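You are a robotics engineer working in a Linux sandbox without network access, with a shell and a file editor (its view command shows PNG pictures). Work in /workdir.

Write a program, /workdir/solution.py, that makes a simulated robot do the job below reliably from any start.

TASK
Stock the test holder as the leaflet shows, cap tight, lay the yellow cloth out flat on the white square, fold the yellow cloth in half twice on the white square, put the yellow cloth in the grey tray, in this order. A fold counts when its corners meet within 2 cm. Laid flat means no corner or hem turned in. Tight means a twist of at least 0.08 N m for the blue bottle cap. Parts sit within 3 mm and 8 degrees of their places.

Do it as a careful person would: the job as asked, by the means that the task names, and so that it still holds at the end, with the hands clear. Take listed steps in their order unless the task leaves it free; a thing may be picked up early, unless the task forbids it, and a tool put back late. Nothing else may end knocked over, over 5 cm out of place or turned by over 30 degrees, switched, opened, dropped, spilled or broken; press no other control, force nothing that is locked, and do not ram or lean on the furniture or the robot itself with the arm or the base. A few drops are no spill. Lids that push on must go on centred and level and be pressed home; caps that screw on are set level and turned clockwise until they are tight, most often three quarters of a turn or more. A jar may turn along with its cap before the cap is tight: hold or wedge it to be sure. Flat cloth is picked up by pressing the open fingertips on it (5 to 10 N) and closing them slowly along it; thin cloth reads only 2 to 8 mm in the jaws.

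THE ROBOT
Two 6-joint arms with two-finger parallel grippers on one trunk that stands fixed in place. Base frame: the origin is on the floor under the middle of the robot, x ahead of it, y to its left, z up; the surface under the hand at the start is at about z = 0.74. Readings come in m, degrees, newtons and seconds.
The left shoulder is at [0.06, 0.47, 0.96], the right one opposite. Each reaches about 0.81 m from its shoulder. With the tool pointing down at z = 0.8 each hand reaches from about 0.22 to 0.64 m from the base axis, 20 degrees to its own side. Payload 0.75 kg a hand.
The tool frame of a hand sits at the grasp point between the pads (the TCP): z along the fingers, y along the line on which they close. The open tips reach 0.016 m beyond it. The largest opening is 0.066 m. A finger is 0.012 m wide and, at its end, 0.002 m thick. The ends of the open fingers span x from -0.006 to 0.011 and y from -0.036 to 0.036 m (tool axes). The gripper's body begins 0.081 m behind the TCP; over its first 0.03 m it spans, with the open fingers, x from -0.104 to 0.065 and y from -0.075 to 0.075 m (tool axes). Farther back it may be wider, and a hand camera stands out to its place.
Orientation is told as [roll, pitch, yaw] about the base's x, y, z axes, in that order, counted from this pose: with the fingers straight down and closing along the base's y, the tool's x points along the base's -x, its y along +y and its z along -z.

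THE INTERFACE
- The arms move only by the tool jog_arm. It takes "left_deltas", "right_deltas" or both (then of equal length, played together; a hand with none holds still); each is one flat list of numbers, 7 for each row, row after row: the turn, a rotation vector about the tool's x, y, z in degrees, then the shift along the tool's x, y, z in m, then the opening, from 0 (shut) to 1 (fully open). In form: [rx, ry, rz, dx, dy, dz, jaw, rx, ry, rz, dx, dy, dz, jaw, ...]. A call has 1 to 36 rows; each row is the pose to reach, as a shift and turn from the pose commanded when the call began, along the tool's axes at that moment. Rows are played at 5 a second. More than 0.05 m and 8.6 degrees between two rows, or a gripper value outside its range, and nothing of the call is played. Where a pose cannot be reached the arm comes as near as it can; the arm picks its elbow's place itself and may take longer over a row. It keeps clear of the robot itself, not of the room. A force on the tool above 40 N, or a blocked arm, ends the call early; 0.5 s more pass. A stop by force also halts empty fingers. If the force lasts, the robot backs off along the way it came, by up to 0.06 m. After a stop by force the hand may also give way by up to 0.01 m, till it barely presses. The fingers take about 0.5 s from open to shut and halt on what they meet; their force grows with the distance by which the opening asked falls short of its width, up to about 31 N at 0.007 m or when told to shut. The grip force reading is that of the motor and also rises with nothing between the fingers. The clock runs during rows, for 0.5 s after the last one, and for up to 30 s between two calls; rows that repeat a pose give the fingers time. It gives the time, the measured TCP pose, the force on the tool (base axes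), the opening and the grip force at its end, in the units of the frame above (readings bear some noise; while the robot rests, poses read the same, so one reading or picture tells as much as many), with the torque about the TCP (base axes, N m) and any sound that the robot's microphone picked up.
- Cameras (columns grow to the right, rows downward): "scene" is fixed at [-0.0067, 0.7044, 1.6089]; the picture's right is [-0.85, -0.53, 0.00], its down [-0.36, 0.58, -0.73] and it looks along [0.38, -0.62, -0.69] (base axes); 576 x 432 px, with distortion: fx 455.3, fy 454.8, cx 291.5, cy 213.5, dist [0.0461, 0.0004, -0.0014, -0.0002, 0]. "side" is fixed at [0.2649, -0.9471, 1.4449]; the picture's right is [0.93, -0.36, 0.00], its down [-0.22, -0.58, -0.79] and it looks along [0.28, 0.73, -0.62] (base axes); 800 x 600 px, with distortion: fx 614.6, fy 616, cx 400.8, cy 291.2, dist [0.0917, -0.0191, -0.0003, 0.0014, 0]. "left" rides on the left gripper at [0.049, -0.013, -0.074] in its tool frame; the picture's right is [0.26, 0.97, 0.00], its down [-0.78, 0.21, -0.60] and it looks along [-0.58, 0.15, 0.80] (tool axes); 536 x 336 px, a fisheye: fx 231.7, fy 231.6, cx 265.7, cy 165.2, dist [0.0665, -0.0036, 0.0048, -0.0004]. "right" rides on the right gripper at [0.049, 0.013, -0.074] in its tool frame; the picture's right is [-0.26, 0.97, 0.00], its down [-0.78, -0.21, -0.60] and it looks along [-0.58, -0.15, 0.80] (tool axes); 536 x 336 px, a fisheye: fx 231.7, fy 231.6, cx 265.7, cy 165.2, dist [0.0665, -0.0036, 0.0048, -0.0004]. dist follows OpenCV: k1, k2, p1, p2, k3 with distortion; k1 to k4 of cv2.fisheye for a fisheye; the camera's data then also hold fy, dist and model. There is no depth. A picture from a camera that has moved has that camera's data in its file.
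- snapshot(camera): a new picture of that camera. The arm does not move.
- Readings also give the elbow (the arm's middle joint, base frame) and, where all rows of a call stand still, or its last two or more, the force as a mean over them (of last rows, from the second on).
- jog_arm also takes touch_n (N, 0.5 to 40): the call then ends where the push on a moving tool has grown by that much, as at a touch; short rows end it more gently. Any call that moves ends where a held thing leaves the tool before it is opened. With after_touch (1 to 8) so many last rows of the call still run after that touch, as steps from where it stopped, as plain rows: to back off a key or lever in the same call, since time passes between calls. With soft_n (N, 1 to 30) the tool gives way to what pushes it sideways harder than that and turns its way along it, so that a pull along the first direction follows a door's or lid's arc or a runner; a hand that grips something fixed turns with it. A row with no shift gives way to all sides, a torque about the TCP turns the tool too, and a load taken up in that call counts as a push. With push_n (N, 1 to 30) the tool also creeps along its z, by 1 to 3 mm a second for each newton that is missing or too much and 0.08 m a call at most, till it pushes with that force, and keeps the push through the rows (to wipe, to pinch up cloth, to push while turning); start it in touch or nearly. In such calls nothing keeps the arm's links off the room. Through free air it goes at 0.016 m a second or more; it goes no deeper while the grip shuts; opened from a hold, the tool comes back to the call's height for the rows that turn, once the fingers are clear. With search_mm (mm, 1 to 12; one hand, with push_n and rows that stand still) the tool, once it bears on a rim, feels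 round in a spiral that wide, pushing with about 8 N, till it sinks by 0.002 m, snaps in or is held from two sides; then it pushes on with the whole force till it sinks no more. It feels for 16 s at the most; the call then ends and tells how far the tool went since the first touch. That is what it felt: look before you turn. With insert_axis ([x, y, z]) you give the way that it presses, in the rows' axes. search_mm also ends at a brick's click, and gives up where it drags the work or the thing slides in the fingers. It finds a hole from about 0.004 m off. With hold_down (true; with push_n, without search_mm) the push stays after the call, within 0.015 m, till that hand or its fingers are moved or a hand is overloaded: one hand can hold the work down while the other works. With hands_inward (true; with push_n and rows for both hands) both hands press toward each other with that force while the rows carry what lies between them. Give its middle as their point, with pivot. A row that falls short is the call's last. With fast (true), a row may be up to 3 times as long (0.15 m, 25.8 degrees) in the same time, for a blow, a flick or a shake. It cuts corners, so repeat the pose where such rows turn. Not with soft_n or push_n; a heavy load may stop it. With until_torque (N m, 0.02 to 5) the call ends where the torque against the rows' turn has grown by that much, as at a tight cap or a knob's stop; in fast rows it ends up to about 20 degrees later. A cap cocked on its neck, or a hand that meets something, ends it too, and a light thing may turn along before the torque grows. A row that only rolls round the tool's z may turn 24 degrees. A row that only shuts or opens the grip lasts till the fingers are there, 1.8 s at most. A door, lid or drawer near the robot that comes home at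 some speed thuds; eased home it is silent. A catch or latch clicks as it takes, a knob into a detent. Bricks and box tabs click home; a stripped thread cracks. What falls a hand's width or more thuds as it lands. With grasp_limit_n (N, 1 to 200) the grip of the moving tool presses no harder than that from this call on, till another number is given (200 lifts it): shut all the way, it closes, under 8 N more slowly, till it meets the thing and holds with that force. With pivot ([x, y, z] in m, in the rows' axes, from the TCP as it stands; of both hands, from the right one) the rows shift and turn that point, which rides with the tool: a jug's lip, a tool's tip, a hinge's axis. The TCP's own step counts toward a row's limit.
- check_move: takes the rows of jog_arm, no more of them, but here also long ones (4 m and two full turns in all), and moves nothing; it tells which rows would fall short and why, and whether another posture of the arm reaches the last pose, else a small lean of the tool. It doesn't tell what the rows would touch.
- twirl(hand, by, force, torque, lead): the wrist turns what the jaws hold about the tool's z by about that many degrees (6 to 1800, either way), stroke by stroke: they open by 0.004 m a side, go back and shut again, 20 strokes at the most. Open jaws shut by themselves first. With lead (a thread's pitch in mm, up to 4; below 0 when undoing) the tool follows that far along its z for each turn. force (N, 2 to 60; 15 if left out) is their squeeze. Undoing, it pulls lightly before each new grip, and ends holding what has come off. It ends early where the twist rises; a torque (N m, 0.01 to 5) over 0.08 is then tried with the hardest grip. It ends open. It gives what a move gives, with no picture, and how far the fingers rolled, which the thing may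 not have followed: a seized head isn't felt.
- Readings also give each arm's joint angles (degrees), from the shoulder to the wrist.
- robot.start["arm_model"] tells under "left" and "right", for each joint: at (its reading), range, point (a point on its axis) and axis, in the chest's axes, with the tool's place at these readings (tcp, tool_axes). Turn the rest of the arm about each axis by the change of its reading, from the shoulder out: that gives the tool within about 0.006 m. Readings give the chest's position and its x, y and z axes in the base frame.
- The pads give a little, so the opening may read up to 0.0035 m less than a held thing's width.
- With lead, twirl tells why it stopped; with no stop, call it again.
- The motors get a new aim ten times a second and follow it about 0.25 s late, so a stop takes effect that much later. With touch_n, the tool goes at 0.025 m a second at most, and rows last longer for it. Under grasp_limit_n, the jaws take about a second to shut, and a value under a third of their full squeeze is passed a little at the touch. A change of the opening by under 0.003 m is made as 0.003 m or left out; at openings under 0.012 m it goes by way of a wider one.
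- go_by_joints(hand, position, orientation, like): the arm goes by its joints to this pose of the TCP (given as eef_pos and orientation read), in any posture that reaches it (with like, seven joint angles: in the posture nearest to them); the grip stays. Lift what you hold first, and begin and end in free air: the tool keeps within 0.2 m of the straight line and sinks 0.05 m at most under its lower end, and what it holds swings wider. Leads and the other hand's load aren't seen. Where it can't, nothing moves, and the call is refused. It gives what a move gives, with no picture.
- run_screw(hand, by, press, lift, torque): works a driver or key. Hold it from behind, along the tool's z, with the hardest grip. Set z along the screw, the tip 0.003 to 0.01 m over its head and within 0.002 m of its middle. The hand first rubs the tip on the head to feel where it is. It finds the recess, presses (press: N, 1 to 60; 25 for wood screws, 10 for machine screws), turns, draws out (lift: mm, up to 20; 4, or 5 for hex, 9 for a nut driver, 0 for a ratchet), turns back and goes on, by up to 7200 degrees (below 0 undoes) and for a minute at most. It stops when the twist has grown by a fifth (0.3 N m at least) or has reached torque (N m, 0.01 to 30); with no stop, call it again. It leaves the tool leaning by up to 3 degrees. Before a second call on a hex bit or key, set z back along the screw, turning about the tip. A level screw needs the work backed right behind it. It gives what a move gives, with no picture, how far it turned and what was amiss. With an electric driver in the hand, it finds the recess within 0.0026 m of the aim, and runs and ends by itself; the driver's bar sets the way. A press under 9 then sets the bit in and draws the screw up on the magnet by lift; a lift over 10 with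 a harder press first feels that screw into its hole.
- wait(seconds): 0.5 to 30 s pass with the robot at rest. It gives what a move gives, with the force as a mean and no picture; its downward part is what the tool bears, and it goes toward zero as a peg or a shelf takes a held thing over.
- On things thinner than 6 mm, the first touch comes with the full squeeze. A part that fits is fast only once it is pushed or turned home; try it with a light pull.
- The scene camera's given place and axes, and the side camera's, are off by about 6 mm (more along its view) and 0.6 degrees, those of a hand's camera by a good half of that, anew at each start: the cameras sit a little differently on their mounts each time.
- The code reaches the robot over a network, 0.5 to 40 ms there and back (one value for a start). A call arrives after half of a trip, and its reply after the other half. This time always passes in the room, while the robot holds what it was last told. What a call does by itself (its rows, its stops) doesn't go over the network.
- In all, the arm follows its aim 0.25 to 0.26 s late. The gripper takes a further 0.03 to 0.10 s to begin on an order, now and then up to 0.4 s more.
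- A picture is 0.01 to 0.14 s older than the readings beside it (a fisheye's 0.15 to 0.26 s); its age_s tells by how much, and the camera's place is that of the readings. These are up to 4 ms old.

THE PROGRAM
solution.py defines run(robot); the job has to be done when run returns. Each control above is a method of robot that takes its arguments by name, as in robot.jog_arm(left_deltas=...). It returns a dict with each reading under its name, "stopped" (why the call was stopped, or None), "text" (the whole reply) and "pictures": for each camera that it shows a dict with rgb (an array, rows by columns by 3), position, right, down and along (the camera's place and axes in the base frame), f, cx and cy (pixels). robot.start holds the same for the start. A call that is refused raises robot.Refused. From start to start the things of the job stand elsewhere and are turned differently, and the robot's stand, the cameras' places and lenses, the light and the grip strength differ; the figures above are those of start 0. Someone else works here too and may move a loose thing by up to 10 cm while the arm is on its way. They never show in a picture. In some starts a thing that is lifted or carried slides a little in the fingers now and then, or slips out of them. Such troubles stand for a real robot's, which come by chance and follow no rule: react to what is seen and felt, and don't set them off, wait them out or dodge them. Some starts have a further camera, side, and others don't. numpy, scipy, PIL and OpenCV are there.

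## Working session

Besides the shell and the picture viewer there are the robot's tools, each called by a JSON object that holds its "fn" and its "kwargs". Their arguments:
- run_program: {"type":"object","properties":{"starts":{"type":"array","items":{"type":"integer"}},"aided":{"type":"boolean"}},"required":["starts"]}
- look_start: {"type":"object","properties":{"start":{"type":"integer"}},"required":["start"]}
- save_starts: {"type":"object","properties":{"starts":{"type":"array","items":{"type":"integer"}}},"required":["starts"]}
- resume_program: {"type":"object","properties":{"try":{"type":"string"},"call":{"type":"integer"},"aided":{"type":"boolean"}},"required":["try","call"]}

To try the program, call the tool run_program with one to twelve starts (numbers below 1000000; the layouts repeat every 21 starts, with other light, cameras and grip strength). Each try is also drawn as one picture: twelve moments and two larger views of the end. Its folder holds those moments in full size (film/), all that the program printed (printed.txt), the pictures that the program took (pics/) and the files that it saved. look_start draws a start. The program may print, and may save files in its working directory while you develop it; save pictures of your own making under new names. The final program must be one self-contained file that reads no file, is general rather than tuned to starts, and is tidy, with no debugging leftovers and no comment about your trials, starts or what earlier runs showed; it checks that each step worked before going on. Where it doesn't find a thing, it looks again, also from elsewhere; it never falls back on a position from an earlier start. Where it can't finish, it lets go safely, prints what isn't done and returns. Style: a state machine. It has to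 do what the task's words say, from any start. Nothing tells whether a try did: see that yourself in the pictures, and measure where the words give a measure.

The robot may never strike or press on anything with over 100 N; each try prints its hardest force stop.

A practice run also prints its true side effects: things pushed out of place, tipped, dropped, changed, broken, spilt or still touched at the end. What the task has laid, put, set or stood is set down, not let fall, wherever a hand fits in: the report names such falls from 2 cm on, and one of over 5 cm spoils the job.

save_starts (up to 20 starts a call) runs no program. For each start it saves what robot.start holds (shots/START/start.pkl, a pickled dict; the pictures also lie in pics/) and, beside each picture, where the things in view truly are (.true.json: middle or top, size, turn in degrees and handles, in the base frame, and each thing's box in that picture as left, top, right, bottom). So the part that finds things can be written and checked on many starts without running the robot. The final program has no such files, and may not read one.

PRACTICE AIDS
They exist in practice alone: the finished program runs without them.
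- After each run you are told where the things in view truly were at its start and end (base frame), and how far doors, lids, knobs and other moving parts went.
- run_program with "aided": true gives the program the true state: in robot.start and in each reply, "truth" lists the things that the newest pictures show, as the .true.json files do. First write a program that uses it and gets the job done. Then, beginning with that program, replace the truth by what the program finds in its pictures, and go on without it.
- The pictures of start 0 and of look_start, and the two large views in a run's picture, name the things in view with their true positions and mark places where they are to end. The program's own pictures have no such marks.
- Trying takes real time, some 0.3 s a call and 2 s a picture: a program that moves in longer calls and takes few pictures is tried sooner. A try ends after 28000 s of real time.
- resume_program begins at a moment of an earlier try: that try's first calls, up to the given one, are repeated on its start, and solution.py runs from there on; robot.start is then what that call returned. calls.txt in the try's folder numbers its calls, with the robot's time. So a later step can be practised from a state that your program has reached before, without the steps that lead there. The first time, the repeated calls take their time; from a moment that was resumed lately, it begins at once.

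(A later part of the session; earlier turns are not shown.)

```bash
cd /workdir; sed -n 296,372p src/i_cloth.py; cat src/b_arm.py
```

```text
        place, views, stands = self.place, [], {}
        for arm in place.arms:
            side = np.sign(arm.chain.shoulder[1])
            way = np.array([centre[0] - 0.08, centre[1] + 0.19 * side, 0.0]) - at_height(arm.chain.shoulder, 0.0)
            if norm(way) < 0.66:
                stands[arm] = at_height(arm.chain.shoulder + unit(way) * np.clip(norm(way), 0.28, 0.52), place.bench + 0.28)
            else:
                place.park(arm)
        for lean in (8, 32):
            self.approach({arm: (p, tool_axes(heading_of(centre - p[:2]) - 12 * np.sign(arm.chain.shoulder[1]), lean))
                           for arm, p in stands.items()}, Arm.MAX_OPENING)
            views += [place.look(arm) for arm in stands]
        note(views=views)
        return Outline(views, place.bench + z)

    def find(self, spots, z):
        """The cloth's whole outline, looked for at one place after another."""
        for spot in spots:
            with contextlib.suppress(Moved):
                outline = self.look(spot, z)
                return outline if outline.whole else self.look(outline.centre, z)
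        raise Moved("the cloth is not to be seen")


class Course:
    """A way to take the cloth with one hand or two, carry it, and lay it down so that it trails behind them.

    A station is the point between the hands, its height, the share of the turn that they have made, and maybe a tilt.
    """

    def __init__(self, hands, pinches, turn):
        self.hands, self.pinches, self.turn = hands, pinches, turn
        self.here = np.mean([pinch.spot for pinch in pinches], 0)
        self.width = 2 * norm(pinches[0].spot - self.here)
        self.cost = sum(pinch.cost for pinch in pinches) + abs(turn) / 100

    def ways(self, stations, width):
        """Each hand's poses at some stations, and the cost of the worst of them."""
        hands, ways, worst = self.hands, {pinch.arm: [] for pinch in self.pinches}, 0.0
        for (xy, height, share, *tilt), pinch in itertools.product(stations, self.pinches):
            aside = about("z", self.turn * share) @ at_height(unit(pinch.spot - self.here), 0.0) * width / 2
            cost, pose = hands.pose(pinch.arm, hands.point(xy, height) + aside, pinch.heading + self.turn * share,
                                    height < 0.035 or bool(tilt), *tilt)
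            if pose is None:
                return None, np.inf
            ways[pinch.arm].append(pose)
            worst = max(worst, cost)
        return ways, worst

    def works(self, ways, starts):
        """Whether the hands can go through their poses, clear of things and of each other."""
        if not ways or min(self.hands.place.clearance(way, self.hands.OPENING, cloth=False).min() for way in ways.values()) < 0.002:
            return False
        counts = np.max([arm.rows_needed(way, 0.05, starts[arm]) for arm, way in ways.items()], axis=0)
        paths = [arm.path_through(way, counts, starts[arm]) for arm, way in ways.items()]
        if any(path is None for path in paths):
            return False
        return len(ways) == 1 or min(Arm.gap_to(*ways, *pair) for pair in zip(*paths)) > 0.015

    def rate(self, stations, width=None):
        """Add the cost of going through some stations; it is endless where that cannot be done."""
        ways, cost = self.ways([(self.here, 0.001, 0.0)] + stations, width or self.width) if self.cost < np.inf else (None, 0)
        self.cost += cost if self.works(ways, {pinch.arm: pinch.pose for pinch in self.pinches}) else np.inf

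    def follow(self, stations, width, step):
        self.hands.lead(self.ways(stations, width)[0], step=step)
        note(*["slipped"] * int(min(pinch.arm.opening for pinch in self.pinches) < self.hands.THINNEST))

    def poses_at(self, station, width):
        return {arm: way[0] for arm, way in self.ways([station], width)[0].items()}

    @staticmethod
    def best(courses, what, most=4):
        """The cheapest of the first few courses that can be run."""
        usable = list(itertools.islice((course for course in courses if course.cost < np.inf), most))
        if not usable:
            raise NoWay(f"the hands find no way to {what}")

# ---------------------------------------------------------------- arms

# A finger at some places along the tool's z: its span in x, and its inner and outer face beyond the opening.
FINGER = 0.001 * np.array([[-80, -24, 24, 7.0, 26.0], [-52, -28, 29, 6.5, 26.0], [-36, -21, 20, 5.0, 23.5],
                           [10, -2.5, 9, 0.5, 4.0], [16, -0.5, 8, 0.0, 2.0]]).T


HAND_BALLS = 0.001 * np.array([[3, 0, 0, 25], [0, 0, -45, 45], [0, -50, -90, 36], [0, 50, -90, 36], [0, 0, -100, 45],
                               [48, 0, -85, 32], [-80, 0, -105, 38], [-80, 0, -135, 38]])


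def finger_distance(X, opening):
    """Roughly how far points, in tool axes, lie from the fingers."""
    x, y, z = X[..., 0], np.abs(X[..., 1]) - opening / 2, X[..., 2]
    low, high, inner, outer = (np.interp(z, FINGER[0], column) for column in FINGER[1:])
    return np.maximum.reduce([low - x, x - high, inner - y, y - outer, z - FINGER[0, -1]])


def hand_points(opening):
    """Points all over a hand, in tool axes, and the room that each should keep."""
    fingers = [[x, side * (y + opening / 2), z] for z in (0.016, 0.01, 0.002, -0.008, -0.02, -0.036, -0.052, -0.07)
               for low, high, *faces in [[np.interp(z, FINGER[0], column) for column in FINGER[1:]]]
               for x in np.linspace(low, high, 4) for y in faces for side in (-1, 1)]
    blocks = [((-25, 25), range(-75, 76, 25), (-78, -103)), ((40, 65), (-25, 0, 25), (-80, -100)),
              ((-108, -85, -60), (-28, 0, 28), (-98, -140)), ((-38, 0, 38), (-38, 0, 38), (-140, -200))]
    body = 0.001 * np.array([point for block in blocks for point in itertools.product(*block)])
    return np.vstack([fingers, body]), np.r_[np.zeros(len(fingers)), np.full(len(body), 0.008)]


class Chain:
    """The kinematics of one arm, as its motors tell them."""

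    USED = [0, 1, 3, 4, 5, 6]
    MASSES = np.array([0.79, 0.32, 0.41, 0.12, 0.6])

    def __init__(self, model, chest, chest_axes):
        self.zero = np.radians(np.array(model["at"])[self.USED])
        self.limits = np.radians(np.array(model["range"])[self.USED])
        self.points = np.array(model["point"])[self.USED] @ chest_axes + chest
        self.axes = unit(np.array(model["axis"])[self.USED] @ chest_axes)
        self.tcp = np.array(model["tcp"]) @ chest_axes + chest
        self.tool = nearest_rotation((np.array(model["tool_axes"]) @ chest_axes).T)
        self.shoulder = self.points[1]

    def frames(self, q):
        R, t, axes, points = np.eye(3), np.zeros(3), np.empty((6, 3)), np.empty((6, 3))
        for j in range(6):
            axes[j], points[j] = R @ self.axes[j], R @ self.points[j] + t
            R = R @ rotation(self.axes[j] * (q[j] - self.zero[j]))
            t = points[j] - R @ self.points[j]
        return R @ self.tcp + t, R @ self.tool, axes, points

    def pose(self, q):
        return self.frames(q)[:2]

    def jacobian(self, q, point=None):
        p, _, axes, points = self.frames(q)
        return np.vstack([np.cross(axes, (p if point is None else point) - points).T, axes.T])

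    def posture(self, p, R):
        """Joint angles with the elbow up and the wrist bent down that come near a pose."""
        wrist = p - R[:, 2] * norm(self.tcp - self.points[4])
        span = wrist - self.shoulder
        upper, fore = self.points[2] - self.shoulder, self.points[4] - self.points[2]
        a, b, c = norm(upper), norm(fore), norm(span)
        if not abs(a - b) + 0.1 < c < a + b - 0.002:
            return None
        out = unit(at_height(upper + fore, 0.0))
        slope = lambda v: np.arctan2(v[2], v @ out)
        upper_slope = np.arcsin(span[2] / c) + np.arccos((a * a + c * c - b * b) / (2 * a * c))
        fore_slope = np.arcsin(span[2] / c) - np.arccos((b * b + c * c - a * a) / (2 * b * c))
        q = self.zero.copy()
        q[0] += np.radians(wrap(heading_of(span) - heading_of(out))) * np.sign(self.axes[0, 2])
        q[1] += slope(upper) - upper_slope
        q[2] += slope(fore) - fore_slope - (slope(upper) - upper_slope)
        q[3:] = 0.0
        _, straight, axes, _ = self.frames(q)
        forward, across = straight[:, 2], axes[4]
        bend = np.cross(forward, R[:, 2])
        q[4] = np.arctan2(norm(bend), forward @ R[:, 2])
        q[3] = np.arctan2(np.cross(across, bend) @ axes[3], across @ bend)
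        _, unrolled, axes, _ = self.frames(q)
        q[5] = np.arctan2(np.cross(unrolled[:, 0], R[:, 0]) @ axes[5], unrolled[:, 0] @ R[:, 0])
        return q

    def weight_torque(self, q):
        _, R, axes, points = self.frames(q)
        middles = np.vstack([(points[1:5] + points[2:6]) / 2, points[5] + R @ [-0.015, 0.0, 0.01]])
        return np.array([axes[j] @ np.cross(middles[j - 1:] - points[j], -9.81 * UP).T @ self.MASSES[j - 1:]
                         for j in (1, 2)])


class Arm:
    """One arm. Poses are true poses: the calibrated joint offsets, sag and friction are allowed for."""

    STEP, STEP_DEGREES = 0.04, 7.5
    MAX_OPENING = 0.066
    GIVE = np.radians([0.55, 0.3, 0.25, 1.2, 1.2, 5.7])

    def __init__(self, robot, hand):
        start = robot.start
        self.robot, self.hand = robot, hand
        self.chain = Chain(start["arm_model"][hand], np.array(start["chest position"]), np.array(start["chest axes"]))
        self.offsets = np.zeros(6)
        self.jaw = 1.0
        self.read(start, astray=True)

    def read(self, reply, astray=False):
        """Take in a reply; `astray` tells that the call has left the commanded pose unknown."""
        self.reply = reply
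        self.opening, self.squeeze = reply[self.hand + "_opening"], reply[self.hand + "_gripper_force"]
        self.force = np.array(reply.get(self.hand + "_mean force", reply[self.hand + "_wrist_force"]))
        q = np.radians(np.array(reply[self.hand + "_joint angles"])[Chain.USED])
        p, R = self.chain.pose(q)
        weights = np.array([1, 1, 1, 0.15, 0.15, 0.15])
        J = self.chain.jacobian(q) * weights[:, None]
        miss = np.r_[reply[self.hand + "_eef_pos"] - p, turn_of(from_angles(reply[self.hand + "_orientation"]) @ R.T)] * weights
        self.q = q + np.linalg.solve(J.T @ J + 0.15 ** 2 * np.eye(6), J.T @ miss)
        if astray or reply.get("stopped"):
            self.command, self.astray = self.q - self.lag(self.q, 0), True

    def check_stop(self):
        """A call may end because something left the fingers; any other stop is a fault."""
        if self.reply["stopped"] and "left the tool" not in self.reply["stopped"]:
            raise Failed(f"an arm was {self.reply['stopped']}")

    @property
    def pose(self):
        return self.chain.pose(self.q + self.offsets)

    def joints_for(self, p, R, margin=3.0):
        """Motor angles for a true pose, or None where it is out of reach."""
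        q = self.chain.posture(np.asarray(p, float), R)
        if q is None:
            return None
        q = q - self.offsets
        low, high = np.maximum(self.chain.limits[:, 0], np.radians([-180, -180, 11, -123, 7, -180])), self.chain.limits[:, 1]
        return q if min((q - low).min(), (high - q).min(), np.radians(123) - q[3]) > np.radians(margin) else None

    def strain(self, q):
        """A cost for postures near the ends of the arm's range."""
        elbow, twist, bend, roll = np.abs(np.degrees(q[2:]))
        return ramp(elbow, 45, 14) + ramp(bend, 30, 10) + 0.4 * ramp(twist, 20, 120) + 0.3 * ramp(roll, 0, 180) ** 2

    def bulk(self, q):
        """Balls that cover the arm from the elbow on: their middles and radii."""
        p, R, _, joints = self.chain.frames(q + self.offsets)
        links = np.vstack([np.linspace(joints[2], joints[4], 9), np.linspace(joints[4], p - R[:, 2] * 0.13, 4)])
        return np.vstack([p + HAND_BALLS[:, :3] @ R.T, links]), np.r_[HAND_BALLS[:, 3], np.full(len(links), 0.05)]

    def gap_to(self, other, q, other_q):
        """The room between two arms at some motor angles."""
        (mine, my_radii), (theirs, their_radii) = self.bulk(q), other.bulk(other_q)
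        return (norm(mine[:, None] - theirs) - my_radii[:, None] - their_radii).min()

    def heading_to(self, point):
        return heading_of(np.asarray(point)[:2] - self.chain.shoulder[:2])

    def distance_to(self, point):
        return norm(np.asarray(point)[..., :2] - self.chain.shoulder[:2])

    def lag(self, q, direction):
        """How far the joints rest from their command after moving in a direction (-1 to 1 for each)."""
        shoulder, elbow = self.chain.weight_torque(q)
        sag = np.array([0.0, 0.171 * shoulder, 0.163 * elbow, 0.0, 0.03, 0.0])
        friction = np.array([0.26, 0.101 * abs(shoulder), 0.40, 0.10, 0.08, 0.32])
        return np.radians(sag - friction * direction)

    def commands_for(self, path):
        """Joint commands that lead along a path of motor angles."""
        commands, before, middle = [], self.q, self.lag(self.q, 0)
        direction = np.clip((self.q - self.command - middle) / (self.lag(self.q, 1) - middle), -1, 1)
        for q in path:
            direction = np.clip(direction + (q - before) / np.radians(0.06), -1, 1)
            commands.append(q - self.lag(q, direction))
            before = q
        return commands

    def command_to_push(self, q, force):
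        """The joint command with which the tool, held up at some motor angles, pushes with a force."""
        torque = np.asarray(force) @ self.chain.jacobian(q)[:3]
        return q - self.lag(q, np.clip(torque / 0.3, -1, 1)) + self.GIVE * torque

    def swing(self, q):
        """Go by the joints, through free air; the commanded pose is known afterwards."""
        command = q - self.lag(q, np.clip((q - self.q) / np.radians(0.06), -1, 1))
        p, R = self.chain.pose(command)
        try:
            reply = self.robot.go_by_joints(hand=self.hand, position=p.tolist(), orientation=to_angles(R).tolist(),
                                            like=np.insert(np.degrees(command), 2, 0.0).tolist())
        except self.robot.Refused as refusal:
            raise Failed(f"the {self.hand} arm finds no way ({refusal})")
        self.command, self.astray = command, False
        self.read(reply)

    def rows_for(self, commands, jaws):
        p0, R0 = self.chain.pose(self.command)
        rows = []
        for command, jaw in zip(commands, jaws):
            p, R = self.chain.pose(command)
            rows += [*np.degrees(turn_of(R0.T @ R)), *(R0.T @ (p - p0)), jaw]
        return [round(float(v), 6) for v in rows]

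    def rows_needed(self, poses, step, start=None):
        """How many rows each straight line through some poses takes."""
        poses = [start or self.pose] + list(poses)
        return [int(np.ceil(max(norm(p1 - p0) / step, np.degrees(norm(turn_of(R1 @ R0.T))) / self.STEP_DEGREES, 1e-6)))
                for (p0, R0), (p1, R1) in zip(poses, poses[1:])]

    def path_through(self, poses, counts=None, start=None):
        """Motor angles along straight lines through true poses, or None where one is out of reach."""
        counts = self.rows_needed(poses, self.STEP, start) if counts is None else counts
        path = [self.joints_for(*between(first, second, (k + 1) / count), margin=-2.0)
                for first, second, count in zip([start or self.pose] + list(poses), poses, counts) for k in range(count)]
        if any(q is None for q in path) or np.abs(np.diff([path[0]] + path, axis=0)).max() > 0.6:
            return None
        return path

    def move(self, poses, **options):
        return move({self: poses}, **options)

    def shift(self, vector, **options):
        p, R = self.pose
        return self.move([(p + vector, R)], **options)

    def bear(self, q, force):
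        """Push with a force on what holds the tool up at some motor angles; without force, come to rest there."""
        return play({self: [self.command_to_push(q, force)]})

    def roll(self, degrees):
        """Turn the last joint alone, clockwise as seen from the wrist. Gives the twist that it then reads."""
        count = int(np.ceil(abs(degrees) / 20))
        commands = [self.command + np.eye(6)[5] * np.radians(degrees) * (k + 1) / count for k in range(count)]
        reply = self.robot.jog_arm(**{self.hand + "_deltas": self.rows_for(commands, [self.jaw] * count)})
        self.command = commands[-1]
        self.read(reply)
        return -np.array(reply[self.hand + "_torque"]) @ self.pose[1][:, 2]

    def aim(self, own, goal, within=0.0004):
        """Bring a point that rides with the tool over a goal, by the wrist alone, whose joints stick least."""
        for _ in range(3):
            p, R = self.pose
            miss = (goal - p - R @ own)[:2]
            if norm(miss) < within:
                break
            J = self.chain.jacobian(self.q + self.offsets, p + R @ own)[:2, 3:5]
            change = np.zeros(6)
            change[3:5] = np.linalg.solve(J.T @ J + 0.015 ** 2 * np.eye(2), J.T @ miss)
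            slack = self.commands_for([self.q + change])[0] - self.command
            play({self: [self.command + np.where(change * slack > change ** 2, slack, change) * (change != 0)]})

    def grip(self, opening, rows=1, **options):
        """Set the fingers to an opening in metres, evenly over some rows."""
        jaws = np.linspace(self.jaw, np.clip(opening / self.MAX_OPENING, 0, 1), rows + 1)[1:]
        deltas = [v for jaw in jaws for v in [0.0] * 6 + [float(jaw)]]
        self.jaw = float(jaws[-1])
        self.read(self.robot.jog_arm(**{self.hand + "_deltas": deltas}, **options), astray="push_n" in options)

    def press(self, force, rows=3, **options):
        """Creep straight down until the tool pushes with a force."""
        self.grip(self.jaw * self.MAX_OPENING, rows, push_n=force, **options)

    def pause(self, seconds=0.5):
        self.read(self.robot.wait(seconds=seconds))


def play(commands, opening=None, **options):
    """Run joint commands of one arm, or of both side by side; tells whether nothing stopped them."""
    arms = list(commands)
    given = np.array([[arm.command] + list(commands[arm]) for arm in arms]).swapaxes(0, 1)
    rows = []
    for before, after in zip(given, given[1:]):
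        count = max(arm.rows_needed([arm.chain.pose(b)], 0.045, arm.chain.pose(a))[0] for arm, a, b in zip(arms, before, after))
        rows += [before + (after - before) * (k + 1) / count for k in range(count)]
    jaws = [np.linspace(arm.jaw, arm.jaw if opening is None else min(opening / arm.MAX_OPENING, 1), len(rows) + 1)[1:] for arm in arms]
    for k in range(0, len(rows), 36):
        part = np.array(rows[k:k + 36])
        reply = arms[0].robot.jog_arm(**{arm.hand + "_deltas": arm.rows_for(part[:, n], jaws[n][k:k + 36])
                                         for n, arm in enumerate(arms)}, **options)
        for n, arm in enumerate(arms):
            arm.command, arm.jaw = part[-1, n], float(jaws[n][k:k + 36][-1])
            arm.read(reply, astray="push_n" in options)
        if reply["stopped"]:
            return False
    return True


def move(ways, step=Arm.STEP, rest=0, **options):
    """Lead one hand, or both side by side, along straight lines through true poses."""
    counts = np.max([arm.rows_needed(poses, step) for arm, poses in ways.items()], axis=0)
    commands = {}
    for arm, poses in ways.items():
        path = arm.path_through(poses, counts)
        if path is None:
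            raise Failed(f"the {arm.hand} hand has no straight way to {np.round(poses[-1][0], 3)}")
        commands[arm] = arm.commands_for(path + path[-1:] * rest)
    return play(commands, **options)
```

```bash
cd /workdir; cat src/f_room.py; ls runs | tail -20; ls exp tools
```

```text
# ---------------------------------------------------------------- the workplace

class Workplace:
    """What is known of the bench, and the means to look at it and to get about over it."""

    BENCH_GUESS = 0.74
    # Places to look from: x, y, z, heading, lean and roll of the hand.
    SURVEY = {
        "right": [(0.42, -0.50, 1.02, 0, 0, 0), (0.54, -0.44, 0.93, 5, 0, 50), (0.60, -0.42, 0.98, 5, 10, -40),
                  (0.42, -0.30, 0.95, -20, 25, 0), (0.56, -0.26, 0.94, 25, 0, -70), (0.40, -0.33, 0.96, 65, 25, -20),
                  (0.34, -0.22, 1.03, 40, 0, -20), (0.56, -0.18, 1.0, 30, 10, 10), (0.54, -0.10, 0.95, 35, 15, 120),
                  (0.45, -0.02, 0.94, 50, 15, -50)],
        "left": [(0.40, 0.38, 1.03, -15, 0, 0), (0.52, 0.30, 0.94, -20, 0, -60), (0.58, 0.22, 1.0, -25, 10, 30),
                 (0.40, 0.24, 0.95, 10, 25, 0), (0.36, 0.16, 1.03, -45, 0, 20), (0.42, 0.26, 0.95, -75, 25, 20),
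                 (0.53, 0.10, 0.96, -35, 15, -120), (0.46, 0.03, 0.94, -48, 15, 45), (0.52, 0.08, 1.0, -40, 15, 0)],
    }

    def __init__(self, robot):
        self.robot, self.estimate = robot, Estimate()
        self.arms = [Arm(robot, hand) for hand in HANDS]
        self.cameras = {arm: Camera(arm, robot.start["pictures"][arm.hand], self.estimate) for arm in self.arms}
        self.bench, self.calibrated = self.BENCH_GUESS, False
        self.holder = self.tray = self.square = None
        self.goals, self.seated, self.loose = [], [], []
        self.clutter, self.heap, self.bare = np.zeros((3,) + BENCH_GRID.shape)

    def look(self, arm):
        arm.pause()
        return View(self.cameras[arm], self.robot.snapshot(camera=arm.hand)["pictures"][arm.hand])

    def bodies(self, without=None):
        known = self.loose + self.seated + (self.holder.tubes if self.holder else [])
        return [body for body in known if body is not without]

    def room_at(self, X, without=None, cloth=True):
        """How far points lie from everything but the bench top itself."""
        heights = BENCH_GRID.read(np.maximum(self.clutter, self.heap * cloth), X)
        room = np.where(heights > 0.002, X[..., 2] - self.bench - heights, 0.1)
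        low, high = X.reshape(-1, 3).min(0) - 0.08, X.reshape(-1, 3).max(0) + 0.08
        near = [body for body in self.bodies(without) if np.all((low < body.middle) & (body.middle < high))]
        for thing in near + [fixture for fixture in (self.holder, self.tray) if fixture]:
            room = np.minimum(room, thing.distance(X))
        return room

    def clearance(self, poses, opening, without=None, held=None, cloth=True):
        """The least room that a hand, with what it holds, has in each of some poses."""
        points, margins = hand_points(opening)
        if held:
            points, margins = np.vstack([points, held.skin]), np.r_[margins, np.full(len(held.skin), 0.004)]
        X = points @ np.array([R.T for _, R in poses]) + np.array([p for p, _ in poses])[:, None]
        over_bench = np.where(margins > 0, X[..., 2] - self.bench + 0.004, 0.1)
        return (np.minimum(self.room_at(X, without, cloth), over_bench) - margins).min(1)

    def travel(self, arm, pose, held=None, opening=None, least_rise=0.0):
        """Take a hand to a pose, going over whatever is in the way."""
        here, goal = arm.pose, arm.joints_for(*pose, margin=0.0)
        if goal is None:
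            raise Failed(f"the {arm.hand} hand cannot reach {np.round(pose[0], 3)}")
        wide = max(arm.opening, opening or 0.0)
        for level in min(here[0][2], pose[0][2]) + np.arange(0.0, 0.3, 0.02):
            up = self.raised(arm, here, max(level - here[0][2], least_rise))
            down = self.raised(arm, pose, level - pose[0][2])[::-1]
            first, last = ([arm.q] + up)[-1], (down + [goal])[0]
            across = [first + (last - first) * s for s in np.linspace(0, 1, 4 + int(np.abs(last - first).max() / 0.08))]
            room = self.clearance([arm.chain.pose(q + arm.offsets) for q in across], wide, held=held)
            ends = np.minimum(np.arange(len(room)), np.arange(len(room))[::-1])
            if np.all(room > np.minimum(0.005 * (1 + ends), 0.02)):
                break
        else:
            raise Failed(f"the {arm.hand} hand finds no clear way")
        other = self.other(arm)
        if min(arm.gap_to(other, q, other.q) for q in up + across + down + [goal]) < 0.008:
            raise Blocked(f"the {other.hand} arm is in the way of the other")
        if arm.astray or not held:
            if up:
                play({arm: arm.commands_for(up)})
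            up = []
            if not held and self.swing_is_safe(first, last, arm):
                if opening is not None and abs(opening - arm.opening) > 0.002:
                    arm.grip(opening)
                arm.swing(last)
                first = last
            elif arm.astray:
                arm.swing(arm.q)
        count = arm.rows_needed([arm.chain.pose(last)], 0.035, arm.chain.pose(first))[0]
        count = max(count, int(np.abs(last - first).max() / 0.13))
        path = up + [first + (last - first) * s for s in np.arange(1, count + 1) / count] + down[1:] + [goal]
        if np.abs(np.array(path) - arm.q).max() > 0.02 or opening is not None and abs(opening - arm.opening) > 0.002:
            if not play({arm: arm.commands_for(path)}, opening):
                raise Failed(f"the {arm.hand} arm was stopped on its way: {arm.reply['stopped']}")

    def swing_is_safe(self, first, last, arm):
        return min(arm.chain.pose(q)[0][2] for q in (first, last)) > self.bench + 0.18

    @staticmethod
    def raised(arm, pose, rise):
        """Motor angles that lift a pose, drawing it in where the reach runs out."""
        path, (p, R) = [], pose
        for _ in range(int(np.ceil(rise / 0.02 - 0.1))):
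            p = p + UP * 0.02
            for inward in np.arange(0.0, 0.03, 0.004):
                q = arm.joints_for(p - toward(arm.heading_to(p)) * inward, R, margin=0.0)
                if q is not None:
                    p = p - toward(arm.heading_to(p)) * inward
                    path.append(q)
                    break
        return path

    def park(self, arm):
        side = np.sign(arm.chain.shoulder[1])
        pose = np.array([0.36, 0.52 * side, self.bench + 0.26]), tool_axes(10 * side)
        if norm(arm.pose[0] - pose[0]) > 0.1:
            self.travel(arm, pose, opening=arm.MAX_OPENING)

    def park_both(self):
        try:
            self.park(self.arms[0])
        except Blocked:
            self.park(self.arms[1])
        for arm in self.arms:
            self.park(arm)

    def free(self, arm):
        """Set down what a hand holds where it is, and raise the hand."""
        if arm.astray:
            arm.swing(arm.q)
        if arm.jaw < 0.05 and arm.opening > 0.001:
            with contextlib.suppress(Failed):
                arm.shift(UP * min(self.bench + 0.025 - arm.pose[0][2], 0.0), step=0.01, touch_n=10)
            arm.grip(max(arm.opening + 0.012, 0.03), rows=3)
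        path = self.raised(arm, arm.pose, min(self.bench + 0.16 - arm.pose[0][2], 0.06))
        if path:
            play({arm: arm.commands_for(path)})

    def other(self, arm):
        return self.arms[1 - self.arms.index(arm)]

    def look_from(self, arm, poses):
        self.park(self.other(arm))
        views = []
        for pose in poses:
            self.travel(arm, pose, opening=arm.MAX_OPENING)
            views.append(self.look(arm))
        return views

    def look_round(self, shift):
        """Views from all the places to look from, each shifted a little where the arm can do that."""
        views = []
        for arm in self.arms:
            poses = [(np.array(stand[:3]), tool_axes(*stand[3:])) for stand in self.SURVEY[arm.hand]]
            views += self.look_from(arm, [(p if arm.joints_for(p + shift, R) is None else p + shift, R) for p, R in poses])
        return views

    def look_at(self, point):
        """Views of a point from three sides, by the nearer hand."""
        arm = min(self.arms, key=lambda arm: arm.distance_to(point))
        out, poses = arm.heading_to(point), []
        for aside in (0.1, 0.0, -0.1):
            way = at_height(point - arm.chain.shoulder, 0.0) - toward(out) * 0.04 + toward(out + 90) * aside
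            p = at_height(arm.chain.shoulder + unit(way) * np.clip(norm(way), 0.3, 0.48), self.bench + 0.22)
            poses.append((p, tool_axes(out - 300 * aside, 14)))
        return self.look_from(arm, poses)

    def calibrate(self, views):
        before = self.estimate.x, self.estimate.cov
        if np.median(calibrate(self.estimate, views)) < 15:
            self.estimate.x, self.estimate.cov = before
            raise Failed("the pictures have too little in common to calibrate the arms")
        for arm in self.arms:
            arm.offsets = self.estimate[arm.hand + " joints"]
        for view in views:
            del view.depth
        self.calibrated = True

    def find_fixtures(self, views):
        whiteness = BENCH_GRID.vote(views, self.bench + 0.012, "white")[0]
        self.holder = self.holder or Holder.find(views, whiteness, self.bench)
        self.square = self.square or Square.find(views, BENCH_GRID.vote(views, self.bench, "white")[0], self.bench)
        self.tray = Tray.find(views, whiteness, self.bench) or self.tray
        if not (self.holder and self.square and self.tray):
            raise Failed("the holder, the square or the tray is not to be seen")
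        self.bench = (self.holder.origin[2] + self.square.origin[2]) / 2
        self.goals = self.goals or self.holder.stock()

    def find_tray(self):
        """Make sure of the tray's place."""
        views = self.look_at(self.tray.origin)
        tray = Tray.find(views, BENCH_GRID.vote(views, self.bench + 0.012, "white")[0], self.bench)
        if tray is None:
            self.find_fixtures(self.look_round(0.0))
        else:
            note("tray", (tray.origin - self.tray.origin) * 1e3)
            self.tray = tray

    def sits(self, views, goal):
        """Whether some views show a part in its place."""
        near = nearest_views(views, goal.at(goal.shape.length), 5) or views
        others = self.holder.tubes + [body for body in self.seated if body is not goal]
        seen, met = fit_body(near, goal, goal.middle, shifts(*np.diag([0.002, 0.002, 0.002])), others)
        colour = colour_fit(near, [seen], hiders=others)[0]
        note("sits", goal.shape.name, round(met, 2), round(colour, 2), (seen.foot - goal.foot) * 1e3)
        shows = colour > (0.2 if goal.shape is CELL else 0.42) and met + colour > 0.8
        return shows and norm((seen.foot - goal.foot)[:2]) < 0.004 and seen.foot[2] < goal.foot[2] + 0.007

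    def map_bench(self, views):
        """Note what stands where, apart from the parts and the fixtures. Gives the cells in which parts may be."""
        grid, floor = BENCH_GRID, at_height(BENCH_GRID.xy, self.bench)
        heights = skyline(views, self.bench)
        yellow, blue, black = grid.vote(views, self.bench + 0.012, "yellow", "blue", "black")
        cloth = ndimage.binary_opening(yellow > 0.6, np.ones((5, 5)))
        blue, black = (large_patches(share > 0.4, 0.003) for share in (blue, black))
        in_tray = np.abs(self.tray.own(floor)[..., :2]).max(-1) < Tray.HALF + 0.004
        modelled = ndimage.binary_dilation((self.holder.distance(floor) < 0.004) | in_tray | cloth, iterations=6)
        large = ndimage.binary_opening(heights > 0.01, np.ones((15, 15)))
        large = ndimage.binary_dilation(large & ~modelled, iterations=2)
        self.clutter = ndimage.maximum_filter(heights * large * ~modelled, 3)
        self.heap = heights * ndimage.binary_dilation(cloth, iterations=1)
        self.bare = ndimage.binary_closing(grid.vote(views, self.bench, "bench")[0] > 0.5, np.ones((7, 7)))

        front = np.median(grid.xy[0, self.bare.argmax(1), 0])
        self.clutter[grid.xy[..., 0] < front + 0.03] = 0.0

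        # Blue cloth beside the square hides its own flanks; it is a low heap that rises from its edge.
        beyond = np.abs(self.square.own(floor)[..., :2]).max(-1) - Square.HALF
        heap = ndimage.binary_propagation(blue & (beyond < 0.08), mask=blue)
        around = ndimage.distance_transform_edt(~heap) * grid.cell < 0.1 * heap.any()
        self.clutter[around] = np.minimum(self.clutter, np.clip(1.5 * (beyond - 0.01), 0, 0.06))[around]
        return ~large & ~ndimage.binary_dilation(blue | black, iterations=3)

    def take_stock(self, views):
        """Find the parts: those in their places, those on the bench, and any that have strayed."""
        free = self.map_bench(views)
        self.seated = [goal for goal in self.goals if self.sits(views, goal)]
        wanted = [goal.shape for goal in self.goals if goal not in self.seated]
        off_holder = self.holder.distance(at_height(BENCH_GRID.xy, self.bench)) > 0.004
        found = [pose for shape in dict.fromkeys(wanted) for pose in find_resting(views, self.bench, free & off_holder, shape)]
        sure = distinct(found, wanted, 0.55)
        for shape in dict.fromkeys(wanted):
            if sum(part.shape is shape for part in sure) < wanted.count(shape):
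                found += find_strayed(views, self.bench, free, shape, self.seated + sure, self.holder.tubes)
        self.loose = distinct(found, wanted, 0.33)
037_start9
038_start9
039_start9
040_start9
041_start9
042_start9
043_start9
044_start9
045_start0
045_start1
045_start10
045_start11
045_start13
045_start15
045_start16
045_start18
045_start2
045_start20
045_start6
045_start8
exp:
c1.py
c10.py
c2.py
c3.py
c4.py
c5.py
c6.py
c7.py
c8.py
c9.py
c9a.py
cl0.py
dbg.py
e1.py
e2.py
e3.py
e4.py
e5.py
e6.py
old_cloth.txt
par.txt
rec.py
ses.py
stop.txt

tools:
build.py
calls.py
cl.py
clog.py
cv.py
dev.py
ed.py
ex.sh
fitkin.py
geo.py
go.sh
holds.py
holdset.py
holdset2.py
holdshow.py
holdtest.py
kin.py
mock.py
mont.py
nw.py
plans.py
plot.py
sfm.py
sh.py
sn.py
stiff.py
track.py
ws.py
zoom.py
```

```bash
cd /workdir; sed -n 268,298p src/i_cloth.py; cat tools/clog.py tools/sh.py tools/sn.py tools/cv.py tools/ed.py tools/nw.py; python3 tools/clog.py 045_start11 045_start13 045_start16 045_start20 2>&1 | cut -c1-220 | head -150
```

```text
    def open_out(self, poses, ends=None):
        """Open the fingertips lightly pressed down, which flattens what they pinched; they may glide on meanwhile."""
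        def at(share, *heights):
            return {arm: [(p + UP * height, R) for height in heights for p, R in [between(pose, (ends or poses)[arm], share)]]
                    for arm, pose in poses.items()}

        self.lead(at(0.0, -0.006), step=0.005)
        self.lead(at(0.15, -0.006), step=0.012, opening=0.014)
        self.lead(at(0.55, -0.006), step=0.006, rest=0 if ends else 4, opening=self.OPENING + 0.003)
        if ends:
            self.lead(at(1.0, -0.006), step=0.008)
        self.lead(at(0.9, 0.015, 0.06), step=0.02)

    def stretch(self):
        """Draw the hands apart until the cloth between them is taut. Gives their distance."""
        left, right = arms = self.place.arms
        poses, span = [arm.pose for arm in arms], self.tip(left) - self.tip(right)
        for more in np.arange(0.016, 0.33 - norm(span), 0.016):
            self.lead({arm: [(p + unit(span) * more * share, R)] for arm, (p, R), share in zip(arms, poses, (0.5, -0.5))})
            short = norm(span) + more - norm(self.tip(left) - self.tip(right))
            if short > 0.011 or min(left.opening, right.opening) < self.THINNEST:
                break
        note("stretch", round(norm(span), 3), round(norm(self.tip(left) - self.tip(right)), 3), left.opening, right.opening)
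        return norm(self.tip(left) - self.tip(right))

    def look(self, centre, z=0.003):
        """The cloth's outline, seen from both sides if it can be."""
        place, views, stands = self.place, [], {}
        for arm in place.arms:
            side = np.sign(arm.chain.shoulder[1])
import sys,re
for run in sys.argv[1:]:
    print('===',run); L=open(f'/workdir/runs/{run}/out.txt').read().split('\n')
    k=[i for i,l in enumerate(L) if 'CLOTH' in l]
    if not k: continue
    out=''
    for l in L[k[0]:]:
        l=re.sub(r'\s+',' ',l.replace(', ',',')).strip()
        if 'CLOTH' in l: out+='\n'+re.sub(r' tray \d+','',re.sub(r'^(\d+) [\d.]+ CLOTH',r'\1',l))
        elif l.startswith('true'):
            m=re.match(r'true open ([\d.]+) top (\d+) d3 (\S+) dxy (\S+) z (\S+)',l)
            if m: out+=f' |T {m[1]} top{m[2]}'+(f' d{m[3]}' if float(m[1])<0.56 and eval(m[3])[0]<60 else '')
        elif re.match(r'(Lay|Tow|Fold|Flip|Stow)',l): out+=' > '+l.split()[0]+' '+l.split()[1]+(' near' if 'way [-1' in l else ' far' if re.search(r'way \[ ?1',l) else '')
        elif l.startswith('took'): out+=' t'+','.join(str(round(float(x)*1e3,1)) for x in re.findall(r"',([\d.]+)\)",l))
        elif l.startswith('stretch'): out+=' s'+l.split()[2]
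        elif l.startswith(('lead stopped','down','tray','FAULT')): out+=' '+l[:4]+'!' if l.startswith(('lead','FAULT')) else ''
        elif l.startswith('shut'): out+=' shut'+l.split()[-2]
        elif l.startswith('sits'): pass
        elif l: out+=' ['+l[:70]+']'
    print(out.strip())
"""montage of the top views saved by see(): sh.py cols size run..."""
import sys; sys.path.insert(0,'/workdir/tools')
from dev import *
def draw(s,size,half=0.2):
    c=s['centre']; k=size/2/half; g=CLOTH_GRID
    f=lambda X:np.stack([size/2-(np.asarray(X)[...,1]-c[1])*k,size/2-(np.asarray(X)[...,0]-c[0])*k],-1)
    u,v=np.meshgrid(np.arange(size),np.arange(size)); X=np.stack([c[0]-(v-size/2)/k,c[1]-(u-size/2)/k],-1)
    im=np.ascontiguousarray(sample(s['im'],(X-g.low)/g.cell)[...,::-1])
    cv2.polylines(im,[(f(s['border'])*8).astype(np.int32)],True,(0,0,120),1,cv2.LINE_AA,3)
    if s['true']:
        for p,col in zip(s['true']['own_corners'],[(0,0,255),(255,0,0),(255,0,255),(255,255,255)]): dots(im,f(p),col,3)
    for spot,h in s['marks']:
        d=toward(h+90)[:2]*0.015; cv2.line(im,tuple(f(spot+d).astype(int).tolist()),tuple(f(spot-d).astype(int).tolist()),(0,0,0),2)
    return im
if __name__=='__main__':
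    cols,size=int(sys.argv[1]),int(sys.argv[2]); ims=[];L=[]
    for run in sys.argv[3:]:
        run,_,sl=run.partition(':')
        S=pickle.load(open(f'/workdir/runs/{run}/shots.pkl','rb')); S=eval(f'S[{sl or ":"}]')
        for s in S: ims.append(draw(s,size)); L.append(f"{run[9:]} #{s['call']} {s['area']:.2f} {s['true']['lies_open'] if s['true'] else ''}")
        while len(ims)%cols and len(sys.argv)>4: ims.append(np.zeros((size,size,3),np.uint8)); L.append('')
    mont(ims,cols,'/workdir/view/a.png',labels=L)
"""sn.py cols run:call,call ... : wrist snapshots at or before those calls (cropped round the fingers)"""
import sys; sys.path.insert(0,'/workdir/tools')
from dev import *
ims=[];L=[]
for a in sys.argv[2:]:
    run,calls=a.split(':'); log=pickle.load(open(f'/workdir/runs/{run}/log.pkl','rb'))[1]
    lo,_,hi=calls.partition('-')
    ks=[k for k in range(int(lo)-1,int(hi)) if log[k][0]=='snapshot'] if hi else [max(k for k in range(int(c)) if log[k][0]=='snapshot') for c in calls.split(',')]
    for k in ks:
        n,kw,r,tag=log[k]; im=cv2.imdecode(r['pictures'][kw['camera']]['rgb'],1)[...,::-1]
        ims.append(np.ascontiguousarray(cv2.resize(im[40:290,108:428],(384,300),interpolation=cv2.INTER_CUBIC))); L.append(f'{run[9:]} {k+1} {tag}')
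mont(ims,int(sys.argv[1]),'/workdir/view/b.png',labels=L)
"""cv.py cols run:call ... : the wrist views of the cloth look that ended at that call"""
import sys; sys.path.insert(0,'/workdir/tools')
from dev import *
ims=[];L=[]; cache={}
for a in sys.argv[2:]:
    run,call=a.split(':'); call=int(call)
    if run not in cache: cache[run]=pickle.load(open(f'/workdir/runs/{run}/log.pkl','rb'))[1]
    sn=[(k,kw,r) for k,(n,kw,r,tag) in enumerate(cache[run][:call]) if n=='snapshot'][-2:]
    for k,kw,r in sn:
        p=r['pictures'][kw['camera']]; im=cv2.imdecode(p['rgb'],1)[...,::-1]
        t=[t for t in r.get('truth') or [] if t['name']=='yellow cloth']; c=np.array(t[0]['centre'])
        X=(c-p['position'])@np.stack([p['right'],p['down'],p['along']],1); u,v=Lens(p).pixels(X); h=0.2/norm(X)*p['f']; z=250/h
        im=cv2.warpAffine(im,np.array([[z,0,250-z*u],[0,z,170-z*v]]),(500,340),flags=cv2.INTER_CUBIC)
        ims.append(np.ascontiguousarray(im)); L.append(f"{run[9:]} {k+1} {kw['camera']}")
mont(ims,int(sys.argv[1]),'/workdir/view/b.png',labels=L)
def sub(path,old,new,count=1):
    path='/workdir/src/'+path; s=open(path).read(); assert old in s,(path,old[:60]); open(path,'w').write(s.replace(old,new,count))
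def cut(path,start,end,new):
    path='/workdir/src/'+path; s=open(path).read(); i=s.index(start); j=s.index(end,i) if end else len(s); open(path,'w').write(s[:i]+new+s[j:])
"""workplaces and views from runs of the new harness"""
import sys; sys.path.insert(0,'/workdir/tools')
from dev import *
import lib
src=open('/workdir/exp/dbg.py').read(); exec(src[src.index('def restore'):src.index('def note')])
def job_at(run,call=1e9):
    start,S=pickle.load(open(f'/workdir/runs/{run}/states.pkl','rb')); c=[x for x in S if x[0]<=call][-1]
    J=Job(types.SimpleNamespace(start=start)); restore(J,c[3]); return J
def all_views(run,J=None):
    J=J or job_at(run); s,log=load(run); W=J.place; A={a.hand:a for a in W.arms}
    return J,views_of(log,A,{a.hand:W.cameras[a] for a in W.arms}),log
def truth_of(v,name): return [t for t in v.truth or [] if t['name']==name]
=== 045_start11
273 None 0.25 [426,-138] 3 [150,139,123] [140,108,108] gaps [9,27,24,35] sq 398 |T 0.27 top54 > Tow 0.7 t2.9
297 None 0.47 [443,27] 24 [121,132,119] [205,219,221] gaps [72,4,43,7] sq 307 |T 0.46 top42 > Lay 1.1 near t2.4,1.9 s0.225
330 None 0.9 [460,58] 5 [252,215,212] [247,254,256] gaps [15,41,11,3] sq 277 |T 0.87 top28 > Lay 0.9 far t1.9,1.7 s0.241
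358 None 0.88 [410,39] 0 [223,219,225] [258,256,246] gaps [7,18,4,7] sq 284 |T 0.82 top33 > Lay 1.8 near t2.0,1.9 s0.243
390 None 0.96 [452,199] 2 [257,223,249] [256,260,257] gaps [10,18,5,5] sq 138 |T 0.93 top28 > Lay 5.3 far t1.9,1.9 s0.188
419 None 0.91 [412,33] 0 [228,221,255] [257,243,235] gaps [2,9,43,12] sq 280 |T 0.87 top26 > Lay 2.2 near t2.0,1.9 s0.24
452 0 1.03 [442,189] 2 [256,256,262] [261,249,253] gaps [2,4,6,12] sq 140 |T 0.99 top15 > Fold 1.3 near t1.9,2.0
478 1 0.54 [387,182] 0 [129,131,131] [263,261,261] gaps [4,5,6,5] sq 141 |T 0.51 top9 d[3,4,254,255,258,259] > Flip 0.2 shut0.0037
502 2 0.27 [387,118] -1 [135,129,129] [133,131,134] gaps [4,8,5,5] sq 142 |T 0.27 top17 d[4,7,7,10,13,16] > Stow 1.4 shut0.0073
537 2 0.26 [378,-333] -10 [137,133,128] [127,128,132] gaps [10,8,10,9] sq 603 |T 0.26 top23 d[4,8,11,11,11,15] [stow: the holder,the square or the tray is not to be seen] FAUL! [Traceback (most recent call last):] [File 
=== 045_start13
269 None 0.27 [335,-183] -45 [110,166,140] [79,105,130] gaps [43,32,5,29] sq 378 |T 0.28 top57 > Tow 1.8 t2.0
295 None 0.58 [419,13] -6 [87,165,119] [175,250,250] gaps [30,71,19,101] sq 235 |T 0.58 top34 > Lay 0.9 far t2.0,2.0 s0.232
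331 None 0.75 [444,23] 20 [255,205,124] [253,243,139] gaps [8,9,129,5] sq 241 |T 0.72 top24 > Lay 1.0 near t2.0,2.0 s0.239
362 None 0.94 [449,102] 4 [253,235,207] [250,258,252] gaps [4,39,20,5] sq 142 |T 0.92 top24 > Lay 1.1 far t2.0,2.0 s0.239
393 None 0.91 [421,86] -4 [249,227,222] [255,252,238] gaps [11,36,3,4] sq 146 |T 0.86 top31 > Lay 0.9 near t1.6,2.0 s0.244
427 None 0.87 [469,87] 2 [237,209,215] [255,257,257] gaps [8,27,8,5] sq 140 |T 0.86 top28 > Lay 1.3 far t2.0,2.0 s0.238
461 None 0.94 [424,84] -5 [256,224,247] [254,254,243] gaps [9,25,3,4] sq 148 |T 0.9 top30 > Lay 0.7 near t1.6,2.0 s0.241
494 None 0.94 [442,88] 0 [253,231,211] [247,259,257] gaps [42,8,2,4] sq 137 |T 0.9 top22 > Lay 0.9 far t2.3,2.0 s0.245
525 None 0.92 [419,93] -5 [254,228,224] [254,254,244] gaps [12,34,5,4] sq 147 |T 0.87 top26 > Lay 0.8 near t2.0,2.0 s0.235
558 None 0.94 [436,84] -4 [253,236,208] [235,255,258] gaps [48,12,4,7] sq 150 |T 0.91 top22 > Lay 0.7 far t2.0,2.0 s0.239
592 None 0.95 [424,87] -4 [248,234,241] [258,253,250] gaps [12,25,4,5] sq 144 |T 0.9 top26 > Lay 0.7 near t1.6,1.6 s0.245
622 None 0.92 [464,104] 3 [256,226,212] [241,257,258] gaps [6,41,7,3] sq 146 |T 0.9 top31 > Lay 1.6 far t2.0,2.0 s0.229
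653 None 0.93 [416,73] 1 [233,225,247] [257,254,251] gaps [5,7,13,13] sq 145 |T 0.9 top27 > Lay 0.5 near t2.0,2.0 s0.242
687 0 1.05 [437,89] 2 [257,257,255] [260,257,253] gaps [5,3,9,6] sq 135 |T 1.0 top6 > Fold 0.6 near t2.0,2.0
709 1 0.51 [389,84] -1 [125,126,123] [259,259,262] gaps [7,9,4,4] sq 139 |T 0.51 top17 d[5,14,252,255,259,262] > Flip 0.3 shut0.0043
735 2 0.26 [388,19] -3 [132,126,125] [131,132,135] gaps [10,8,7,5] sq 143 |T 0.26 top47 d[7,12,17,21,28,29] [STOPPED] [KeyboardInterrupt] [END 735 1115.0]
=== 045_start16
296 None 0.37 [444,-134] -23 [222,178,93] [99,148,92] gaps [59,71,20,13] sq 397 |T 0.38 top58 > Tow 0.4 t3.0
320 None 0.54 [438,34] 29 [173,174,172] [196,176,214] gaps [66,5,48,18] sq 253 |T 0.53 top39 > Lay 2.0 near t1.9,2.2 s0.167
351 None 0.76 [464,58] -3 [176,228,234] [191,221,203] gaps [6,24,18,31] sq 190 |T 0.74 top29 > Lay 1.5 far t2.4,1.6 s0.198
384 None 0.88 [427,27] 4 [224,226,228] [246,249,245] gaps [18,8,7,17] sq 242 |T 0.84 top23 > Lay 0.3 near t1.9,2.2 s0.236
414 0 1.02 [442,46] 4 [260,251,252] [254,256,250] gaps [10,2,15,12] sq 228 |T 0.98 top12 > Lay 0.6 far t1.9,1.9 s0.232
445 None 0.95 [429,34] 0 [253,227,257] [257,251,243] gaps [4,20,14,11] sq 234 |T 0.9 top26 > Lay 1.1 near t1.9,1.9 s0.241
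475 None 1.0 [453,145] 3 [258,247,236] [253,259,256] gaps [7,22,6,3] sq 144 |T 0.96 top16 > Lay 2.6 far t1.9,1.9 s0.231
502 None 0.93 [424,127] -3 [243,231,229] [255,254,248] gaps [10,27,3,6] sq 146 |T 0.87 top20 > Lay 1.3 near t1.9,1.9 s0.246
535 0 1.04 [444,137] 1 [255,256,249] [259,258,255] gaps [7,7,8,5] sq 133 |T 1.0 top10 > Fold 0.6 near t2.4,1.6
557 1 0.53 [391,131] 1 [127,127,127] [261,263,263] gaps [10,3,5,10] sq 138 |T 0.52 top16 d[10,19,246,255,256,265] > Flip 0.2 shut0.0022
581 2 0.27 [392,69] 0 [131,129,128] [137,133,131] gaps [4,12,10,4] sq 138 |T 0.28 top24 d[16,22,28,32,33,42] > Stow 1.5 shut0.0076
610 None 0.34 [359,-338] 17 [129,128,92] [158,177,186] gaps [6,43,36,23] sq 596 |T 0.35 top34 d[20,20,82,83,103,103] > Tow 2.1 t4.6
635 None 0.25 [401,-8] 38 [104,108,79] [145,164,157] gaps [3,33,34,29] sq 248 |T 0.27 top43 d[9,14,48,54,55,61] > Tow 0.2 t2.2
665 None 0.26 [474,68] -40 [109,172,174] [127,100,73] gaps [12,12,69,24] sq 178 |T 0.28 top48 d[15,40,42,42,76,78] > Lay 5.2 near t2.2,2.4 s0.169
697 None 0.4 [371,38] -3 [105,119,93] [235,237,166] gaps [14,29,19,15] sq 226 |T 0.39 top44 d[43,46,140,174,181,218] > Lay 0.7 far t1.9,1.1 s0.257
730 None 0.82 [430,47] 1 [242,209,221] [238,239,248] gaps [13,9,35,9] sq 219 |T 0.79 top31 [STOPPED] [KeyboardInterrupt] [END 730 1139.5]
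=== 045_start20
248 None 0.26 [357,-190] 0 [110,141,107] [169,132,69] gaps [6,40,71,22] sq 359 |T 0.28 top56 > Tow 1.6 t2.2
278 None 0.29 [456,31] 42 [153,116,109] [142,127,101] gaps [6,3,82,23] sq 194 |T 0.32 top43 d[33,61,90,125,136,158] > Lay 2.8 near t2.6,1.6 s0.17
313 None 0.65 [429,45] -7 [203,215,197] [206,193,150] gaps [6,55,37,10] sq 181 |T 0.65 top26 > Lay 0.9 far t2.6,2.2 s0.156
343 None 0.69 [408,69] -2 [209,221,219] [229,188,179] gaps [7,20,58,18] sq 140 |T 0.65 top23 > Lay 0.6 near t2.2,1.6 s0.204
371 None 0.83 [437,39] -1 [227,227,249] [231,219,221] gaps [5,17,17,40] sq 175 |T 0.8 top32 > Lay 0.6 far t2.2,1.9 s0.22
402 None 0.88 [415,45] 3 [219,219,241] [253,251,239] gaps [21,7,11,20] sq 176 |T 0.82 top32 > Lay 0.6 near t1.9,1.9 s0.24
435 0 1.04 [436,91] 2 [253,259,257] [262,255,249] gaps [5,5,9,12] sq 136 |T 1.0 top12 > Fold 0.6 near t2.2,2.2
457 1 0.53 [388,88] 1 [127,131,132] [263,259,262] gaps [5,5,6,5] sq 136 |T 0.53 top14 d[5,9,250,254,255,259] > Flip 0.3 shut0.0029
485 2 0.28 [390,26] 0 [135,135,131] [133,133,134] gaps [4,8,6,6] sq 137 |T 0.28 top35 d[5,6,8,22,24,27] > Stow 1.4 shut0.0061
514 None 0.27 [363,-410] -6 [136,132,130] [135,122,142] gaps [11,12,19,2] sq 583 |T 0.26 top33 d[2,4,6,30,31,32] > Tow 1.3 t2.2
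541 None 0.45 [392,-70] -18 [108,131,131] [227,233,218] gaps [18,5,39,27] sq 293 |T 0.45 top31 d[17,33,235,236,242,243] > Lay 0.9 far t1.9,1.9 s0.215
575 None 0.55 [461,49] 2 [131,149,150] [251,247,235] gaps [23,13,7,23] sq 169 |T 0.52 top22 d[43,66,243,244,251,260] > Lay 0.6 near t1.6,2.2 s0.316
611 None 0.52 [414,22] -12 [89,153,83] [299,246,102] gaps [3,103,113,16] sq 256 |T 0.51 top23 > Lay 2.6 far t1.9,2.2 s0.2
642 None 0.92 [432,46] 2 [261,237,221] [249,244,236] gaps [11,2,52,4] sq 184 |T 0.87 top25 > Lay 0.8 near t2.2,1.9 s0.241
674 None 1.05 [444,94] 2 [263,261,257] [261,255,253] gaps [4,3,18,7] sq 143 |T 1.0 top13 > Lay 1.1 far t1.9,1.9 s0.239
704 None 0.97 [420,90] -2 [257,229,255] [261,249,239] gaps [7,21,6,4] sq 144 |T 0.94 top16 [STOPPED] [KeyboardInterrupt] [END 704 1118.2]
```

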